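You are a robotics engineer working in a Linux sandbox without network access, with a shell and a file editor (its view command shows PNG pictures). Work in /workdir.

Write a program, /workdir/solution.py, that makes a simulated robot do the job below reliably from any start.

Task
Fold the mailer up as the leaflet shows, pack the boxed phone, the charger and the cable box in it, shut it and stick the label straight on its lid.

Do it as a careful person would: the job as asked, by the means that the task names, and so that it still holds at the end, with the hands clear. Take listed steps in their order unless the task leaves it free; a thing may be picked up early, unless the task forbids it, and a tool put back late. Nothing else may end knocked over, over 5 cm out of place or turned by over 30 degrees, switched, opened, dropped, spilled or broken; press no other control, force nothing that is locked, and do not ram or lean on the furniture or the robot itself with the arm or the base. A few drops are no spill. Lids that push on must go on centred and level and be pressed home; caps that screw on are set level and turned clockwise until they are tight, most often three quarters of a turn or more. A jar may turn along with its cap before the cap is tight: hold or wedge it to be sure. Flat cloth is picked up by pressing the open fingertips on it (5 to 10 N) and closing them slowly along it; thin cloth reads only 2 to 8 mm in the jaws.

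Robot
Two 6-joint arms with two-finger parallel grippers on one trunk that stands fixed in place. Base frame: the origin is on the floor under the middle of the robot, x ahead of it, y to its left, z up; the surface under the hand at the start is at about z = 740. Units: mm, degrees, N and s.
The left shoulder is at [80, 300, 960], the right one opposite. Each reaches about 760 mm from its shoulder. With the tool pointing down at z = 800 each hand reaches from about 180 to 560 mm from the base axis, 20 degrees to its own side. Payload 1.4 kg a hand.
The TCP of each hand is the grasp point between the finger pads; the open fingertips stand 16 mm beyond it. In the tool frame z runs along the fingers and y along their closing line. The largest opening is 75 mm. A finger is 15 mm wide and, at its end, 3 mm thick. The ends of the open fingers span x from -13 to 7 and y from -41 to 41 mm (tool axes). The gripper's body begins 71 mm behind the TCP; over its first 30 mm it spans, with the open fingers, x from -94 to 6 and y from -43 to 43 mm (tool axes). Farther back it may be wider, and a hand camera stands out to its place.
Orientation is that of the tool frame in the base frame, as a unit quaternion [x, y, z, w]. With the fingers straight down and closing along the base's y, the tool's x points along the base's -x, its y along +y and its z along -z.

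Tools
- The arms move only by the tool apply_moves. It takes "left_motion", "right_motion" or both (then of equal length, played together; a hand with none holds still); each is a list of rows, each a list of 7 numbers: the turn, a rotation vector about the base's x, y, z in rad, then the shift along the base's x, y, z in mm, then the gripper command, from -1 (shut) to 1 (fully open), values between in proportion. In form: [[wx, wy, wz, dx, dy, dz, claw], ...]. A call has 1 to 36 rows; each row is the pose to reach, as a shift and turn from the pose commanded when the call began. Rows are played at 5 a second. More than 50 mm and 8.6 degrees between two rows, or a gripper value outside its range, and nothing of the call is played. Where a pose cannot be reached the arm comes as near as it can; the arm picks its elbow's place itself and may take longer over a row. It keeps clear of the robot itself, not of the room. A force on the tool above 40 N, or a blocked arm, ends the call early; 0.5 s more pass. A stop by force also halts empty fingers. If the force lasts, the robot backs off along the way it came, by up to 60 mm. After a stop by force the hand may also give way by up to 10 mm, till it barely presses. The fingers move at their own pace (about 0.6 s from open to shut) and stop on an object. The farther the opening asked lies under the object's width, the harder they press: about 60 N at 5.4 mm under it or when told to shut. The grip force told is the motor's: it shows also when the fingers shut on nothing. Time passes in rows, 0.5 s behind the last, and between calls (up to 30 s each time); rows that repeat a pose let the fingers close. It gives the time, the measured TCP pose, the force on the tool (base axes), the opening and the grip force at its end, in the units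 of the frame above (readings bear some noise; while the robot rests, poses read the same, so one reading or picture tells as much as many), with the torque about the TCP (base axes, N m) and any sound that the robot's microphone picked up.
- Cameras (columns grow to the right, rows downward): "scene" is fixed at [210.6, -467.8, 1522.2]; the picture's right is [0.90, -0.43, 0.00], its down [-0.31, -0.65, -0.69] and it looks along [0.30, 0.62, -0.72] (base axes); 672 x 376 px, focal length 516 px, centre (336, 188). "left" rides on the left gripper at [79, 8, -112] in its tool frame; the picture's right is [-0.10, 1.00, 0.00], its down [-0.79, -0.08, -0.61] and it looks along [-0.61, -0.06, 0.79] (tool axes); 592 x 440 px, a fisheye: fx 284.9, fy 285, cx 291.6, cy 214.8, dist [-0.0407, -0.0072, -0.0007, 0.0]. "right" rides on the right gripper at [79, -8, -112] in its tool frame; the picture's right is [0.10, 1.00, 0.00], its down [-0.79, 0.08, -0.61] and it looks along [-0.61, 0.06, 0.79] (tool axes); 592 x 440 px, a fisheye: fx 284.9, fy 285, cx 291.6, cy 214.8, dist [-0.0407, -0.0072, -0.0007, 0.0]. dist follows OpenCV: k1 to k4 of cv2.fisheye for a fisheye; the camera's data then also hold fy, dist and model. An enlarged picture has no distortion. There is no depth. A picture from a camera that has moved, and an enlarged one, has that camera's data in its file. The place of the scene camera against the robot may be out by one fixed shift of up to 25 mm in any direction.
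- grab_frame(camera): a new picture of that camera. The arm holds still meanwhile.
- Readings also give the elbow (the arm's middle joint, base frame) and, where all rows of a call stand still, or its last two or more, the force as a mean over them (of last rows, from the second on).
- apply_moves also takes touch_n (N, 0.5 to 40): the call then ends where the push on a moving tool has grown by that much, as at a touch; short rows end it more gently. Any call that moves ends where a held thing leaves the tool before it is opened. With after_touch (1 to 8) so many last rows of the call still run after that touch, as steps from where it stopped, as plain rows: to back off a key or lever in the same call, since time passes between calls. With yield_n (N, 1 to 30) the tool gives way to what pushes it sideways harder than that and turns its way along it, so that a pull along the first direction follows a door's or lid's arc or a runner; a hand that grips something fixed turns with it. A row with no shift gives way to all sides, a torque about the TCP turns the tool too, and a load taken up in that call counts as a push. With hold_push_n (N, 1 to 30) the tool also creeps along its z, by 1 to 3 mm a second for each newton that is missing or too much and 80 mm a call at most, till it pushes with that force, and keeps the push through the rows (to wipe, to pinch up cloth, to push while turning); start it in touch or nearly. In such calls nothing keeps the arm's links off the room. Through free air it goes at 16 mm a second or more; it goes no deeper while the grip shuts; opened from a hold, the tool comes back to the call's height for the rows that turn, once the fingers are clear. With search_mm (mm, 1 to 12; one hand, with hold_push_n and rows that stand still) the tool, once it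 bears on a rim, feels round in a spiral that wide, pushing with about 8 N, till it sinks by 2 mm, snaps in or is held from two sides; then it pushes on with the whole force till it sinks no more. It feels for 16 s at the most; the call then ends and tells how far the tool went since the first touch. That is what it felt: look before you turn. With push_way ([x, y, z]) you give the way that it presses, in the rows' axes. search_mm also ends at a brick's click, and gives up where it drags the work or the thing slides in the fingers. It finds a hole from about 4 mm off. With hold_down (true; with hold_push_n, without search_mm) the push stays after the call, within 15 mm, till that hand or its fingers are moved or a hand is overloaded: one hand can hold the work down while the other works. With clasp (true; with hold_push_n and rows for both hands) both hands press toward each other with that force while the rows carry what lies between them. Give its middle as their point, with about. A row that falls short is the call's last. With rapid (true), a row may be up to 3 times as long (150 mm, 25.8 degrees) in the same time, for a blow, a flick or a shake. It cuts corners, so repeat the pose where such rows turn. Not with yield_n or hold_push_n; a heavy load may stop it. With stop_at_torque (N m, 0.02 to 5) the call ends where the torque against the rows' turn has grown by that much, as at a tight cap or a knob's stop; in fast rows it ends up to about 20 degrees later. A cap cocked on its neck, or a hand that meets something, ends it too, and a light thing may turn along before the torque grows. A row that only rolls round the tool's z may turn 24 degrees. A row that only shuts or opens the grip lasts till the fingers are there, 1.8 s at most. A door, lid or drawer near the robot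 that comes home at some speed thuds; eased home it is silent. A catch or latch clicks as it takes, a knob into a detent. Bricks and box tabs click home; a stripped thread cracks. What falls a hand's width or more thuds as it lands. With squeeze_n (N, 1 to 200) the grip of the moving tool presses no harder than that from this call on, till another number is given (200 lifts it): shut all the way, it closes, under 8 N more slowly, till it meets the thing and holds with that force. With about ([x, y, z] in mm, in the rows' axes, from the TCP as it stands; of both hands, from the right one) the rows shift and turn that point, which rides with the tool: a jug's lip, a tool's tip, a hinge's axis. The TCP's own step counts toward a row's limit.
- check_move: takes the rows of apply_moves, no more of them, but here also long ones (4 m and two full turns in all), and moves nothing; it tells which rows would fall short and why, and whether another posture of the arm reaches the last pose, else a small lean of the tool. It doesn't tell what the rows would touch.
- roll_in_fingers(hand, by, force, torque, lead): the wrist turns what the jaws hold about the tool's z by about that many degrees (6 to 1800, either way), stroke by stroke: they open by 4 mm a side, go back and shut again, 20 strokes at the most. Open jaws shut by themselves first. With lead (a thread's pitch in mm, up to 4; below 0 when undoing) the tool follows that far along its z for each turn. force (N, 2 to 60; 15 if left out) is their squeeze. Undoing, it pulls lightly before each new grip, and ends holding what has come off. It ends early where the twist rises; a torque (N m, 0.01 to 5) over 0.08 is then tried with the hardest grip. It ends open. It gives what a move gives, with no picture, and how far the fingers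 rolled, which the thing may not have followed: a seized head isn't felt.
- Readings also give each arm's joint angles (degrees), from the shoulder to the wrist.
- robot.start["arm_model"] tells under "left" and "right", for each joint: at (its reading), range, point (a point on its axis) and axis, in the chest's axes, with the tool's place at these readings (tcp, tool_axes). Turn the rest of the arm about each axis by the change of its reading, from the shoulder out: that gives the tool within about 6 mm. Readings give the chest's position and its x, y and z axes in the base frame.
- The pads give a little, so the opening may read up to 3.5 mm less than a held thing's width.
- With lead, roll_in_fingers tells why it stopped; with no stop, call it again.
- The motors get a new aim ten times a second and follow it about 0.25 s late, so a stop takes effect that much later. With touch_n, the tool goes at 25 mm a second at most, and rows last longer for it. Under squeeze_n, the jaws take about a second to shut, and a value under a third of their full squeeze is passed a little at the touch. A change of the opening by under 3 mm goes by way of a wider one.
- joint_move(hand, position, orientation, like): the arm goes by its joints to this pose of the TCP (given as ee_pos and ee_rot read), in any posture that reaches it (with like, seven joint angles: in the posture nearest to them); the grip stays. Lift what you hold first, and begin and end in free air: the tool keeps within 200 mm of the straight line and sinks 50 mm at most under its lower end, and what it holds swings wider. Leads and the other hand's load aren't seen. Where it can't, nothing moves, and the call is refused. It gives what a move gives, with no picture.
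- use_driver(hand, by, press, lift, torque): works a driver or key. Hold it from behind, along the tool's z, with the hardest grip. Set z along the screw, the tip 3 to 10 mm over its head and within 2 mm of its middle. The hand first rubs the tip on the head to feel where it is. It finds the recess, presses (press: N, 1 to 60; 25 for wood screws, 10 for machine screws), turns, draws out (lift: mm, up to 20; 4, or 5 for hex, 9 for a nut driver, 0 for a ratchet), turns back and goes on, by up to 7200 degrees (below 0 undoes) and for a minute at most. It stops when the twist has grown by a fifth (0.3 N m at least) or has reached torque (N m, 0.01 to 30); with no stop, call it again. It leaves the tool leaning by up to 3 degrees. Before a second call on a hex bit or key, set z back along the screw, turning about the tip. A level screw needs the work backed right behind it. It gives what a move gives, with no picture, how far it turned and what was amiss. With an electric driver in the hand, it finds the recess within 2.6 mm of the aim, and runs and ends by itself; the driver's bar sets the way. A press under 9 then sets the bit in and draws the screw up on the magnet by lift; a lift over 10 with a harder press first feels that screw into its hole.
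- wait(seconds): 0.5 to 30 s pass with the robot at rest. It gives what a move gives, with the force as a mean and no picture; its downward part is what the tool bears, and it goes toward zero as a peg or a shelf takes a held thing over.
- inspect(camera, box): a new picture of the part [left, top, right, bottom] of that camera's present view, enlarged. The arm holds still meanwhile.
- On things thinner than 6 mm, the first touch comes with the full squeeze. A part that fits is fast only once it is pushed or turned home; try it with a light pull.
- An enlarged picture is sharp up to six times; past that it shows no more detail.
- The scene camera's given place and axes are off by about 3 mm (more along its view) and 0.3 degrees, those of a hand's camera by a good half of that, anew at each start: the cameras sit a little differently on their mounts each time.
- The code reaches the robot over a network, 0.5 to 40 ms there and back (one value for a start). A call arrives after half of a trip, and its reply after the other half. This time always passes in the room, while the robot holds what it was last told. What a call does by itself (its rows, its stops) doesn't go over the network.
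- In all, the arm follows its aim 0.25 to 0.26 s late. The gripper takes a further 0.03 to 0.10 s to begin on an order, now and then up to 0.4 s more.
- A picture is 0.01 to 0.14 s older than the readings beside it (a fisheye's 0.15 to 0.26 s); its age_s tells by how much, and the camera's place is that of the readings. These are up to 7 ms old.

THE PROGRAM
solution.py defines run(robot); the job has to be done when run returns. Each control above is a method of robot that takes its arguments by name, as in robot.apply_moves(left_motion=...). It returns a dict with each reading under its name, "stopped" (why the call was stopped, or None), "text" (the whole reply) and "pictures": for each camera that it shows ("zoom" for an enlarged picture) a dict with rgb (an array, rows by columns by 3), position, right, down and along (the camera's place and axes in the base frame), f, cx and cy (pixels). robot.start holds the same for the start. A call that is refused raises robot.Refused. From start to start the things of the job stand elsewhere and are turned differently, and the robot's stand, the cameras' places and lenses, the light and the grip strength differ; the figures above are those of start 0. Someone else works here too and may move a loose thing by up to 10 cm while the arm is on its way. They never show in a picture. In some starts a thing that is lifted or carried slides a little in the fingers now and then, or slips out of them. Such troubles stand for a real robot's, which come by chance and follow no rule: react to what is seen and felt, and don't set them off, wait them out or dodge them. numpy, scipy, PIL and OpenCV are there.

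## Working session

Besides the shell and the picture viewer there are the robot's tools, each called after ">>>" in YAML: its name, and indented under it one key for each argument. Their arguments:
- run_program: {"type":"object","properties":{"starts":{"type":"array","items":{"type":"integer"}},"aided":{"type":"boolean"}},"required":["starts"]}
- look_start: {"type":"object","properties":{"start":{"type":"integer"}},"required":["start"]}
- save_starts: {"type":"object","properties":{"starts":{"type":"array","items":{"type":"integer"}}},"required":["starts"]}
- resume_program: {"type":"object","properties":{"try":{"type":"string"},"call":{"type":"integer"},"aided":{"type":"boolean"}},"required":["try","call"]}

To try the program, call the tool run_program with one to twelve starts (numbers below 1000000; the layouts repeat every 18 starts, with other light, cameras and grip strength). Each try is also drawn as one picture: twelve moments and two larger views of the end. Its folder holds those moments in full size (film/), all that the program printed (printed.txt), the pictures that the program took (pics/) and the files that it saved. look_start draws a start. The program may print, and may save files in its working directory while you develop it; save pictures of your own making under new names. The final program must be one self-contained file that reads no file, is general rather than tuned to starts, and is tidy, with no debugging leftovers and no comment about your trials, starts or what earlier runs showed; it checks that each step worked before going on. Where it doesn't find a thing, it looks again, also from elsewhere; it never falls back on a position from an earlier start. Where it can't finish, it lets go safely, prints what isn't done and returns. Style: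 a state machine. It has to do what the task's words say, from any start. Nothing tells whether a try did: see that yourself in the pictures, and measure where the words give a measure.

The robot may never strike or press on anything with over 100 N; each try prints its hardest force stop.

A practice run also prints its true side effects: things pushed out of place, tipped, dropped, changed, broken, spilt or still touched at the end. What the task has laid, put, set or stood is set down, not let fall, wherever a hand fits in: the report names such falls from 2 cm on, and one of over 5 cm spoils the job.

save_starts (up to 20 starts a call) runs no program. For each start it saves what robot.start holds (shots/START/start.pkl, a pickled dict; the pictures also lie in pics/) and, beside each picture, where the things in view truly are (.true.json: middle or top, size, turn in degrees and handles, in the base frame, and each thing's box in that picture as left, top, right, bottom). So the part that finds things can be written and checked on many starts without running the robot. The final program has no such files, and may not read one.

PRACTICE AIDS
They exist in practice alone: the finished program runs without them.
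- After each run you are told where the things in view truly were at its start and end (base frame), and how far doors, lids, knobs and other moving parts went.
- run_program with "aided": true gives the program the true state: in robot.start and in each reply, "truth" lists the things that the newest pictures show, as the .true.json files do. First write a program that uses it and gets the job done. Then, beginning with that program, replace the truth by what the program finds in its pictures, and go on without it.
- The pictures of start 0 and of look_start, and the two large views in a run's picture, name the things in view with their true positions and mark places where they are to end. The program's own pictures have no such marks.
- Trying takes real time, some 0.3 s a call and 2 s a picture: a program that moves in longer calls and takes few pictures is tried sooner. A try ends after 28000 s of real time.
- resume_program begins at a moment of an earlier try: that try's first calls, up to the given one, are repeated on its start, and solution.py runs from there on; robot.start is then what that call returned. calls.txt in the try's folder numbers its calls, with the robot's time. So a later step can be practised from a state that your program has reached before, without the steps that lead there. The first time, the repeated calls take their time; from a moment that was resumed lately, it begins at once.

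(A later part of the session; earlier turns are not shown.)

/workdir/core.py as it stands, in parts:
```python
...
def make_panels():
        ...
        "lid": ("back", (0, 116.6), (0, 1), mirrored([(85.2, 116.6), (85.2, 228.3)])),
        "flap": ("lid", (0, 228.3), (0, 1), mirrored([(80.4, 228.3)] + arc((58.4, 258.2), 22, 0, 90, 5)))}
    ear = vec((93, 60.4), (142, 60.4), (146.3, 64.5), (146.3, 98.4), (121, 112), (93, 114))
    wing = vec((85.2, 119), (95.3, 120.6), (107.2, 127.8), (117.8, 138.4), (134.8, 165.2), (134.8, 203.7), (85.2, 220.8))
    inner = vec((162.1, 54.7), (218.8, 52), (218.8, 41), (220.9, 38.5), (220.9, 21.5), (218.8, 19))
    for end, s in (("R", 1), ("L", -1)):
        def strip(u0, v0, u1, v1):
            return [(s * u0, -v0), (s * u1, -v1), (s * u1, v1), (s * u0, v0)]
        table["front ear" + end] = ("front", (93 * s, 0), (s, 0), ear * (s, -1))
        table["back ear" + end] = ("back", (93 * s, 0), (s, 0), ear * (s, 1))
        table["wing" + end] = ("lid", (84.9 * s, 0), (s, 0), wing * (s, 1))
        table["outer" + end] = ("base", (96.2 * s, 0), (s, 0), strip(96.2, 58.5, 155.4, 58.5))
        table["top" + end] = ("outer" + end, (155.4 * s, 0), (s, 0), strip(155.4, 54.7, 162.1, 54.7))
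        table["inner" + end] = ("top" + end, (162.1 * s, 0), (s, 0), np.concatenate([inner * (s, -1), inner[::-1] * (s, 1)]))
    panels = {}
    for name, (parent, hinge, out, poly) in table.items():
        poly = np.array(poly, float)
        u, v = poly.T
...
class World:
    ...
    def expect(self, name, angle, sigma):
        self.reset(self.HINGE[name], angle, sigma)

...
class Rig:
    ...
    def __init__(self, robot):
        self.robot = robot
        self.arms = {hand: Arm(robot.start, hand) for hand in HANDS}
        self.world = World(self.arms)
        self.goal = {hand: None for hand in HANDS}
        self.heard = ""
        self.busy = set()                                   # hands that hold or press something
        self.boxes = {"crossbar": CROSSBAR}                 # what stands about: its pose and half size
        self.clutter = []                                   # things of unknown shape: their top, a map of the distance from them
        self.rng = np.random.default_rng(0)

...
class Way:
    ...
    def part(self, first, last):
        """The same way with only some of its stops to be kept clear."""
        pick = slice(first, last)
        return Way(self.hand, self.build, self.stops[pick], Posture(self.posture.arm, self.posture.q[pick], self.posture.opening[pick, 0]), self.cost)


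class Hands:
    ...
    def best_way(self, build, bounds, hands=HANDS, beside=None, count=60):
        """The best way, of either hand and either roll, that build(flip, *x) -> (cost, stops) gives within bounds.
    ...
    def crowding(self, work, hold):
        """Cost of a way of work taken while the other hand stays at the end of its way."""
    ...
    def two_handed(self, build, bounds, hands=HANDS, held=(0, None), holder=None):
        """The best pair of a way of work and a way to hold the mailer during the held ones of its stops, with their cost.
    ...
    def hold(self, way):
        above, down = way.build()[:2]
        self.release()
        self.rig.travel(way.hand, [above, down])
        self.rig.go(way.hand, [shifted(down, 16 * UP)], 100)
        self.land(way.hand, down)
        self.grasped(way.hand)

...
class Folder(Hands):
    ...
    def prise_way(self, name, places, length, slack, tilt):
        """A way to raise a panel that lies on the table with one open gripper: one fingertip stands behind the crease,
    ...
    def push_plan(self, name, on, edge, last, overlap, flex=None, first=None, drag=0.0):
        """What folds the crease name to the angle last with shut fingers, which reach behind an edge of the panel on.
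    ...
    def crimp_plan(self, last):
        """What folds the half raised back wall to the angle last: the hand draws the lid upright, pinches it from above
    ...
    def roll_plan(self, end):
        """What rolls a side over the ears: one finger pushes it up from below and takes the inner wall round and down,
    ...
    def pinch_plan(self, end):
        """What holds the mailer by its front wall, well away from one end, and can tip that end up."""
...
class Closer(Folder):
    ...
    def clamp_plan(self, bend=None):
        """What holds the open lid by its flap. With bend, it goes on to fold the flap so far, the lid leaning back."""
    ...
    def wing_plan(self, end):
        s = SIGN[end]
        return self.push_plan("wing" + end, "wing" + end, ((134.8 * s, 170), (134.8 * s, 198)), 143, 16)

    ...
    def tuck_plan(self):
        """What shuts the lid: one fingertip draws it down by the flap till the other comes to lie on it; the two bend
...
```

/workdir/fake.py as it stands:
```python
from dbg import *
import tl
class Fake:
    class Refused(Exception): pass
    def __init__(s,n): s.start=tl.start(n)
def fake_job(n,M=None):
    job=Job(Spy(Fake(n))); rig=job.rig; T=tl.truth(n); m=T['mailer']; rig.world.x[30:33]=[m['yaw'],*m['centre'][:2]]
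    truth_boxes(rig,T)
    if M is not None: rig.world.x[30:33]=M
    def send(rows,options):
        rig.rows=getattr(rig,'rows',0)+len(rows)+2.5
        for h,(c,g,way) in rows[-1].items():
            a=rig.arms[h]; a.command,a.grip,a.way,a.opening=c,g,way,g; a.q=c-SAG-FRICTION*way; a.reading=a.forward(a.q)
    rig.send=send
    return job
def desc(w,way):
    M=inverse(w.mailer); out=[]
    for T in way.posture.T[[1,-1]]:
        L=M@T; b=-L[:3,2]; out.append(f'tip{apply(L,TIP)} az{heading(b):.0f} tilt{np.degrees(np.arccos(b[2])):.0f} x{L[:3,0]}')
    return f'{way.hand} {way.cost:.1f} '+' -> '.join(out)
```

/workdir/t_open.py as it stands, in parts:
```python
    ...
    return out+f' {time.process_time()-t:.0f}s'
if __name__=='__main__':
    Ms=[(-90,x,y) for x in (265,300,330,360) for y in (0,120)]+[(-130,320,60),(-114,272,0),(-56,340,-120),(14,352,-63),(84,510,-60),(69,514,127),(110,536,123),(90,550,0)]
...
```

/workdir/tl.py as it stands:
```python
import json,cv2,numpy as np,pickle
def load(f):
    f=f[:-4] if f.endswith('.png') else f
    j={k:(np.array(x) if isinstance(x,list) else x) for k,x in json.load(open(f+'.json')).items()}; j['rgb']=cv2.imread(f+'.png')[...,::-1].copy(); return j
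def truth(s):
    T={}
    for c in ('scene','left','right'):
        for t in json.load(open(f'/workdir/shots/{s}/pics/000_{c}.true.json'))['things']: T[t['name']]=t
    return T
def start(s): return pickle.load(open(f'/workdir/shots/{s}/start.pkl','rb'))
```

```bash
cd /workdir && cat > t_feas.py <<'EOF'
from fake import *
import sys
def shape(w,**A):
    for n in HINGES: w.expect(n,A.get(n.replace('front ear','fe').replace('back ear','be'),0),1)
WALLS=dict(front=84,back=84,lid=-15)
def sideA(e,ears=True): return {'fe'+e:90,'be'+e:90,'outer'+e:90,'top'+e:85,'inner'+e:95}
def xs(way): return f'{way.hand[0]}{way.cost:.0f}'
def stage(job,name):
    f=job.closer; w=job.world
    if name=='flap':
        shape(w); a=f.prise_way('flap',[(-55,55)],51.7,5,38); 
        if a.cost>=100: return 999,xs(a)
        shape(w,flap=15)
        r=min((f.two_handed(*f.push_plan('back','flap',e,118,24,{'lid':12,'flap':6})) for e in (((80,258),(76,272)),((-80,258),(-76,272)))),key=lambda r:r[0])
        return a.cost+r[0],xs(a)
    if name=='fprise':
        shape(w,back=68,lid=3,flap=15); a=f.prise_way('front',[(-80,-22),(22,80)],58.8,5,38); return a.cost,xs(a)
    if name=='crimp':
        shape(w,back=68,lid=3,flap=15,front=15); r=f.two_handed(*f.crimp_plan(146),held=(0,5)); return r[0],r[1] and xs(r[1])
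    if name=='fpush':
        shape(w,back=84,lid=-15,flap=10,front=15); r=min((f.two_handed(*f.push_plan('front','front',((50*s,-116.3),(35*s,-116.3)),147,15),[h]) for s,h in ((1,'left'),(-1,'right'))),key=lambda r:r[0]); return r[0],r[1] and xs(r[1])
    if name in('L','R'):
        e=name; s=SIGN[e]; h={'L':'left','R':'right'}[e]; shape(w,**WALLS,**{'fe'+e:90,'be'+e:90})
        roll=f.best_way(*f.roll_plan(e),[h]); hold=f.best_way(*f.pinch_plan(e),[OTHER[h]],lambda way:f.crowding(roll,way),30); c=[roll.cost,hold.cost,f.crowding(roll,hold)]
        if sum(c)>=100: return sum(c),np.round(c)
        def push(plans): return min(way.cost+f.crowding(way,hold) for way in (f.best_way(*f.push_plan(p[0],*p),[h],lambda way:f.crowding(way,hold),150) for p in plans))
        shape(w,**WALLS); c.append(push([('back ear'+e,((146.3*s,72),(146.3*s,90)),146,16,None,None,8)]))
        shape(w,**WALLS,**{'be'+e:90}); n='front ear'+e; c.append(push([(n,((146.3*s,-72),(146.3*s,-95)),146,16),(n,((128*s,-108),(138*s,-108)),146,22)]))
        return sum(c),np.round(c)
    A={**WALLS,**sideA('L'),**sideA('R'),'front':88,'back':88,'flap':10}
    if name=='wings':
        c=[]
        for e,h,bend in (('L','left',None),('R','right',106)):
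            shape(w,**A,**({'wingL':90} if bend else {}))
            work=f.best_way(*f.wing_plan(e),[h],None,100); hold=f.best_way(*f.clamp_plan(bend),[OTHER[h]],lambda way:f.crowding(work,way.part(0,3)),40)
            c+=[work.cost,hold.cost,f.crowding(work,hold.part(0,3))]
        return sum(c),np.round(c)
    if name=='tuck':
        shape(w,**{**A,'wingL':90,'wingR':90,'flap':62,'lid':-18}); r=f.two_handed(*f.tuck_plan(),HANDS,(4,None),f.backstop_way); return r[0],r[1] and xs(r[1])
if __name__=='__main__':
    job=fake_job(10); job.rig.boxes={'crossbar':CROSSBAR}
    for name in sys.argv[1].split(','):
        t0=time.process_time(); n=0
        for yaw in eval(sys.argv[2]):
            for x in eval(sys.argv[3]):
                row=[]
                for y in eval(sys.argv[4]):
                    job.world.x[30:33]=yaw,x,y; c,d=stage(job,name); row.append(f'{min(c,999):3.0f}'+(f' {d}' if len(sys.argv)>5 else '')); n+=1
                print(name,yaw,x,'|',*row,flush=True)
        print('  cpu each',round((time.process_time()-t0)/n,1),flush=True)
EOF
export OMP_NUM_THREADS=1; (python t_feas.py fprise,crimp,fpush,tuck "[-90]" "[300,340,380,420,460]" "[0,80,160]" > f1.txt &  python t_feas.py L,wings "[-90]" "[300,340,380,420,460]" "[-160,-80,0,80,160]" > f2.txt; wait); cat f1.txt f2.txt
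```

```text
fprise -90 300 | 226 226 226
fprise -90 340 |   2   2   0
fprise -90 380 | 108   2   2
fprise -90 420 |   9   2   2
fprise -90 460 |   5   3   3
  cpu each 0.3
crimp -90 300 |   3   2   2
crimp -90 340 |   5   3   1
crimp -90 380 |   9   4   3
crimp -90 420 |  13   8   9
crimp -90 460 | 100 100 100
  cpu each 1.2
fpush -90 300 | 100 100 100
fpush -90 340 | 100 100 100
fpush -90 380 |   8   8   9
fpush -90 420 |   6   5   5
fpush -90 460 |   5   5   4
  cpu each 3.8
tuck -90 300 |   8   4   7
tuck -90 340 |   7   3   3
tuck -90 380 |  10   6   7
tuck -90 420 |   5   6 311
tuck -90 460 | 100 321 100
  cpu each 1.7
L -90 300 |   3   3   3   7   9
L -90 340 |   7   1   1   2   2
L -90 380 |   2   2   1   2   2
L -90 420 |   1   1   1   1   2
L -90 460 | 631   1   1   2   2
  cpu each 8.1
wings -90 300 |   2   3   3   6  10
wings -90 340 |   3   2   2   3   9
wings -90 380 | 633   3   3   4 636
wings -90 420 | 634 613   4   7 947
wings -90 460 | 999 634 320 934 999
  cpu each 3.8
```

```bash
cd /workdir && cat s_front.py t_open.py; grep -n "prise" runs/050_start10/solution.py runs/046_start10/solution.py | cut -c1-260; sed -n 1,14p runs/050_start10/log.txt | cut -c1-170
```

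```text
import sys; sys.path.insert(0,'/workdir')
from dbg import *
from fake import desc
def run(robot):
    job,resumed=restore(robot); rig=job.rig; w=rig.world; f=job.folder; robot=rig.robot
    if not resumed:
        calibrate(job); checkpoint(job,'cal')
    H=f.hold_ways([{'front':a} for a in (0,150)],(-75,75),(-20,45))
    L=f.lift_ways('front',[(-85,-116.3),(85,-116.3)],(0,-1),'front',40)
    c,a,b=f.pair(L,H); print(desc(w,a)); print(desc(w,b))
    f.hold(b)
    for k in range(3):
        rig.travel(a.hand,a.build())
        w.fit([rig.view(a.hand)])
        f.lift(a,(0,-1))
        A=report(job,'lifted',(a.hand,'scene'),True)
        if A.get('front',0)>6: break
    else: return
    checkpoint(job,'lifted')
    P=f.push_ways('front',(-80,80),16,150,1.5)
    c,a,b=f.pair(P,H); print(desc(w,a)); print(desc(w,b))
    f.hold(b)
    stops=f.push(a)
    report(job,'pushed',(a.hand,'scene')); print(rig.arms[a.hand].force,rig.arms[a.hand].command-rig.arms[a.hand].q)
    rig.take(robot.wait(seconds=10))
    rig.go(a.hand,stops[::-1][1:len(stops)//2+2],100)
    rig.go(a.hand,[backed_off(rig.here(a.hand),70*UP)],100)
    report(job,'rest',HANDS+('scene',),True)
    checkpoint(job,'front')
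from fake import *
from multiprocessing import Pool
def one(M):
    job=fake_job(10,M); w=job.world; rig=job.rig; f=job.folder
    far=card_cloud(w.frames())[:,0].max(); rig.boxes={'crossbar':CROSSBAR,'leaflet':(pose(vec(far+25,0,740),turn([0,-50,0]))@pose((200,0,-10)),vec(200,300,10))}
    t=time.process_time(); a=f.prise_way('flap',[(-55,55)],51.7,5,15); w.expect('flap',6,1); b=f.prise_way('flap',[(-55,55)],51.7,5,38); w.expect('flap',16,1)
    out=f'{M} prise {a.hand[0]}{a.cost:.1f} {b.hand[0]}{b.cost:.1f}'
    for e in (((80,258),(76,272)),((-80,258),(-76,272)),((-55,280),(55,280))):
        c,work,hold=f.two_handed(*f.push_plan('back','flap',e,118,24,{'lid':12,'flap':6}))
        out+=f' | {c:.0f}'+(f' {work.hand[0]}{work.cost:.0f}' if work else '')
    return out+f' {time.process_time()-t:.0f}s'
if __name__=='__main__':
    Ms=[(-90,x,y) for x in (265,300,330,360) for y in (0,120)]+[(-130,320,60),(-114,272,0),(-56,340,-120),(14,352,-63),(84,510,-60),(69,514,127),(110,536,123),(90,550,0)]
    for o in Pool(2).imap(one,Ms): print(o,flush=True)
runs/046_start10/solution.py:6:    def prise(name,places,length,slack,tilt,sq,D):
runs/046_start10/solution.py:7:        way=f.prise_way(name,places,length,slack,tilt); print(name,desc(w,way)); hand=way.hand
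runs/046_start10/solution.py:21:    prise('back',[(-108,-106)],55.5,5,20,17,24)
runs/046_start10/solution.py:22:    prise('back',[(-108,-106)],55.5,5,24,17,24)
43 t72 fly<park R[289.4 -34.8 174.2] e[-0.2 -0.8 0.7] felt[0 0 0] F6 o72.8/0 | m[364, -1][-91, 0]
44 t75 fly<travel L[-104.2 241.9 44.4] e[-1.5 0.6 -0.7] felt[0 0 1] F10 | m[364, -1][-91, 0]
fit [-91.6 361.3  -1.4 738.9] front=15 | true 
46 t82 fly<travel R[-3.1 -97. 27.4] e[-4. 0.6 2.6] felt[0 0 -1] F8 | front=15 m[364, -1][-91, 0]
47 t83 land<hold R[1.2 -98.4 11.7] e[0.3 -1. 4.4] felt[0 0 -2] F5 | front=11 m[364, -2][-91, 2]
48 t85 land<hold R[-1.2 -97.7 5. ] e[-2.1 -0.3 6.2] felt[0 1 -8] F12 | front=10 m[364, 0][-91, 10]
49 t87 L[-66. 264.4 23.8] e[-0.6 1.7 4.5] felt[0 0 0] F13 R[-1.3 -97.7 4.9] e[-2.2 -0.3 6.1] felt[0 1 -8] F12 | front=10 m[364, 0][-91, 10]
50 t88 release<hold R[0.2 -97.3 13.8] e[-0.7 0.1 -1. ] felt[0 0 0] F4 | front=14 m[364, -1][-91, 6]
51 t96 fly<travel R[74.2 -24.7 15.7] e[3.4 -4.9 -3.7] felt[-2 2 -2] F5 | front=14 m[365, -1][-92, 6]
52 t96 land<hold R[70.2 -16.7 9.8] e[-0.7 3.2 1. ] felt[1 -1 1] F5 | front=14 m[365, -1][-92, 6]
53 t100 land<hold R[70.5 -24.1 -4.3] e[-0.3 -4.3 -4.7] felt[2 -1 -13] F16 | front=14 lid=4 back=5 m[366, 0][-92, 0]
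54 t101 push L[-67.1 266.1 19.4] e[-1.7 3.3 0.1] felt[0 -1 1] F4 R[70.5 -24.1 -4.4] e[-0.3 -4.3 -4.8] felt[2 -1 -13] F17 | front=14 lid=4 back=5 m[366, 0][-92, 0]
55 t108 braced<push L[-63.9 -18.9 153.4] e[-4.7 20.6 4.2] felt[3 0 -1] F7 R[70.2 -21.6 -3.6] e[-0.6 -1.7 -4. ] felt[2 1 -13] F19 | front=14 back=116 lid=7 m[367, -1][-93,
56 t110 braced<push L[-62.4 -45.7 142.3] e[-3.2 -6.1 -6.8] felt[2 0 -1] F8 R[70.2 -21.9 -3.7] e[-0.6 -2. -4.1] felt[2 0 -13] F18 | front=14 back=125 lid=7 m[367, -1][-93,
```

```bash
cd /workdir && cat runs/045_start10/solution.py | cut -c1-220; cat runs/045_start10/printed.txt | cut -c1-200; grep -h "f.prise(" runs/*/solution.py | cut -c1-200 | sort | uniq | head -5; cat runs/045_start10/log.txt | head -30 | cut -c1-150
```

```text
import sys; sys.path.insert(0,'/workdir')
from dbg import *
from fake import desc
def run(robot):
    job,resumed=restore(robot); rig=job.rig; w=rig.world; f=job.folder; robot=rig.robot
    def prise(name,places,length,slack,tilt,sec):
        way=f.prise_way(name,places,length,slack,tilt); print(name,desc(w,way))
        rig.travel(way.hand,way.stops); w.loosen(2,6); v=rig.view(way.hand); w.fit([v]); print(w.x[30:34])
        snap(w,v,robot.n)
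        f.prise(way,sec); report(job,name,sync=True)
    prise('back',[(-104,-102),(102,104)],55.8,3,15,4)
    prise('back',[(-104,-102),(102,104)],55.8,3,40,4)
    checkpoint(job,'back')
back left 0.0 tip[-102.4   83.4   -0. ] az90 tilt3 x[-1. -0. -0.] -> tip[-102.4   81.1    8.7] az-90 tilt13 x[-1.  0. -0.]
[-92.2 363.3  -5.1 738.8]
back #56 true: front=15 [364, -1, 742, -90, 0] L[-102.7   80.5   29.6] R[288.6 -36.2 173.8]
  mailer moved [-92.2 363.3  -5.1]
back left 0.0 tip[-103.7   83.4   -0. ] az87 tilt3 x[-1.  0.  0.] -> tip[-103.7   75.    21.9] az-90 tilt38 x[-1. -0.  0.]
[-91.2 364.7  -6.2 738.7]
back #71 true: front=15 [377, -1, 742, -90, 0] L[-103.6   72.2   35. ] R[287.8 -43.3 173.9]
  mailer moved [-91.2 364.7  -6.2]
== CK back call 72 t=114 cpu=2
            print(desc(w,way)); rig.travel(way.hand,way.stops); refit(job,way.hand,(2,6)); f.prise(way,48,11,2)
            print(desc(w,way)); rig.travel(way.hand,way.stops); refit(job,way.hand,(2,6)); f.prise(way,66 if e=='L' else 50,9,3)
            way=f.prise_way('top'+e,[(-8,8)],63.4,3,30); print(desc(w,way)); rig.travel(way.hand,way.stops); refit(job,way.hand,(2,6)); f.prise(way,66,9,3)
            way=f.prise_way('top'+e,[(-8,8)],63.4,5,30); print(desc(w,way)); rig.travel(way.hand,way.stops); refit(job,way.hand,(2,6)); f.prise(way,60,11,3)
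        f.prise(way,sec); report(job,name,sync=True)
43 t66 fly<park L[-291.7 -40.3 179.9] e[-1.4 2.5 6.3] felt[0 0 -5] F1 o0.0 R[289.1 -30.7 173.6] e[-0.4 -1.6 0.1] felt[-13 -3 -72] F7 o72.8 | m[364, -1
44 t70 fly<travel L[-94.8 85.2 22.2] e[7.6 1.8 0.2] felt[-13 -10 16] F9 o67.8 R[289.7 -30.4 173.9] e[0.2 -1.3 0.4] felt[0 0 0] F5 o72.8 | front=15 m[3
46 t71 land<prise L[-104.8 81.6 8.4] e[-2.4 -1.8 3. ] felt[2 0 2] F11 o67.8 R[287.6 -34.6 174. ] e[1.2 -1.2 0.3] felt[0 0 0] F6 o72.8 | front=15 m[364
47 t72 settle<land L[-102.1 83.7 6.4] e[0.3 0.4 1. ] felt[0 0 -1] F11 o67.8 R[287.8 -34.9 173.9] e[1.4 -1.5 0.2] felt[0 0 0] F6 o72.8 | front=15 m[364
48 t74 land<prise L[-99.3 84.3 2.2] e[3.1 0.9 5.2] felt[-1 0 1] F6 o67.8 | front=15 m[364, -1][-91, 0]
49 t76 land<prise L[-100.9 82.6 1.2] e[1.6 -0.8 1.2] felt[-1 0 -2] F16 o67.6 R[288. -35.2 173.8] e[1.6 -1.8 0.1] felt[0 0 0] F6 o72.8 | front=15 m[364
50 t78 prise<prise L[-98.6 88.8 -0.6] e[3.8 6.9 -0.7] felt[-1 0 -19] F17 o48.2 | front=15 m[363, -2][-91, 0]
51 t80 prise<prise L[-101.6 78.8 2.9] e[0.9 -2.3 -5.8] felt[-5 -6 -29] F16 o19.6 R[287.9 -35.7 173.8] e[1.5 -2.3 0.1] felt[0 0 0] F5 o72.8 | front=15 
52 t85 pause<prise L[-100.9 72.8 -0.1] e[1.6 -8.3 -8.9] felt[-1 3 -16] F14 o0.0 R[288.1 -36. 173.8] e[1.7 -2.6 0.1] felt[0 0 0] F5 o72.8 | front=15 m[
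53 t86 prise<prise L[-101.2 72.9 -0.6] e[1.2 -8.9 -5. ] felt[1 9 -14] F21 o0.0 R[288.1 -36.1 173.7] e[1.7 -2.7 0. ] felt[0 0 0] F4 o72.8 | front=15 m[
54 t87 prise<prise L[-102.3 88.5 6.8] e[0.1 6.7 2.4] felt[0 3 -17] F3 o68.0 | front=15 m[364, -1][-90, 0]
55 t88 prise<prise L[-101.8 80.2 31. ] e[0.7 0.6 1.7] felt[-1 3 -11] F4 o68.0 R[288.6 -36.2 173.8] e[2.2 -2.8 0.1] felt[0 0 0] F4 o72.8 | front=15 m[3
57 t90 fly<travel L[-104.4 85.3 21.5] e[-0.6 1.9 -0.5] felt[2 7 4] F11 o68.0 | front=15 m[364, -1][-90, 0]
59 t92 land<prise L[-101.7 84.6 4.9] e[2. 1.2 -0.6] felt[0 0 6] F4 o68.0 | front=15 m[364, -1][-90, 0]
60 t92 settle<land L[-103.6 82.1 3.4] e[0.2 -1.3 -2.1] felt[0 0 1] F4 o68.0 | front=15 m[364, -1][-90, 0]
61 t94 settle<land L[-103.4 82.2 4.4] e[0.4 -1.2 -1.1] felt[0 0 1] F6 o68.0 R[287.5 -42.6 173.9] e[2.9 -2.9 0.1] felt[0 0 0] F4 o72.8 | front=15 m[364
62 t94 settle<land L[-103.9 82.1 3.6] e[-0.1 -1.3 -1.9] felt[0 0 1] F7 o68.0 | front=15 m[364, -1][-90, 0]
63 t96 land<prise L[-103. 85.2 -0.9] e[0.7 1.8 2.1] felt[0 -1 2] F3 o68.0 | front=15 m[364, -1][-90, 0]
64 t98 land<prise L[-102. 84.3 -1.5] e[1.7 1. -1.5] felt[0 0 -1] F13 o68.0 R[287.8 -42.8 173.9] e[3.1 -3.1 0.1] felt[0 0 0] F3 o72.8 | front=15 m[364,
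65 t100 prise<prise L[-101.5 84.7 -3.1] e[2.2 2.8 -3.1] felt[-1 0 -18] F18 o62.4 R[287.7 -42.9 173.9] e[3.1 -3.2 0.1] felt[0 0 0] F4 o72.8 | front=15 
66 t104 prise<prise L[-104.4 60.4 7.5] e[-0.7 -14.6 -14.3] felt[-22 15 -88] F11 o23.2 R[287.6 -43. 173.9] e[3. -3.3 0.1] felt[0 0 0] F4 o72.8 | front=
67 t108 pause<prise L[-104.9 53.2 0.4] e[-1.2 -21.8 -21.5] felt[-2 0 -12] F9 o0.0 | front=15 m[367, -1][-91, 0]
68 t110 prise<prise L[-106.7 64.3 -0.9] e[-2.9 -16.1 -12.4] felt[5 15 -1] F20 o0.0 | front=15 m[378, -1][-90, 0]
69 t111 prise<prise L[-102.3 97.3 14.8] e[1.4 16.9 3.3] felt[1 1 -14] F1 o68.0 R[287.8 -43.3 173.9] e[3.1 -3.6 0.1] felt[0 0 0] F3 o72.8 | front=15 m[
70 t112 prise<prise L[-101.8 70.4 35.3] e[1.9 -2.5 -0.1] felt[-2 6 -12] F6 o68.0 | front=15 m[377, -1][-90, 0]
72 t114 checkpoint L[-103.9 71.3 34.8] e[-0.2 -1.5 -0.6] felt[0 0 0] F7 o68.0 R[287.7 -43.4 173.9] e[3.1 -3.7 0.1] felt[0 0 0] F4 o72.8 | front=15 m[3
```

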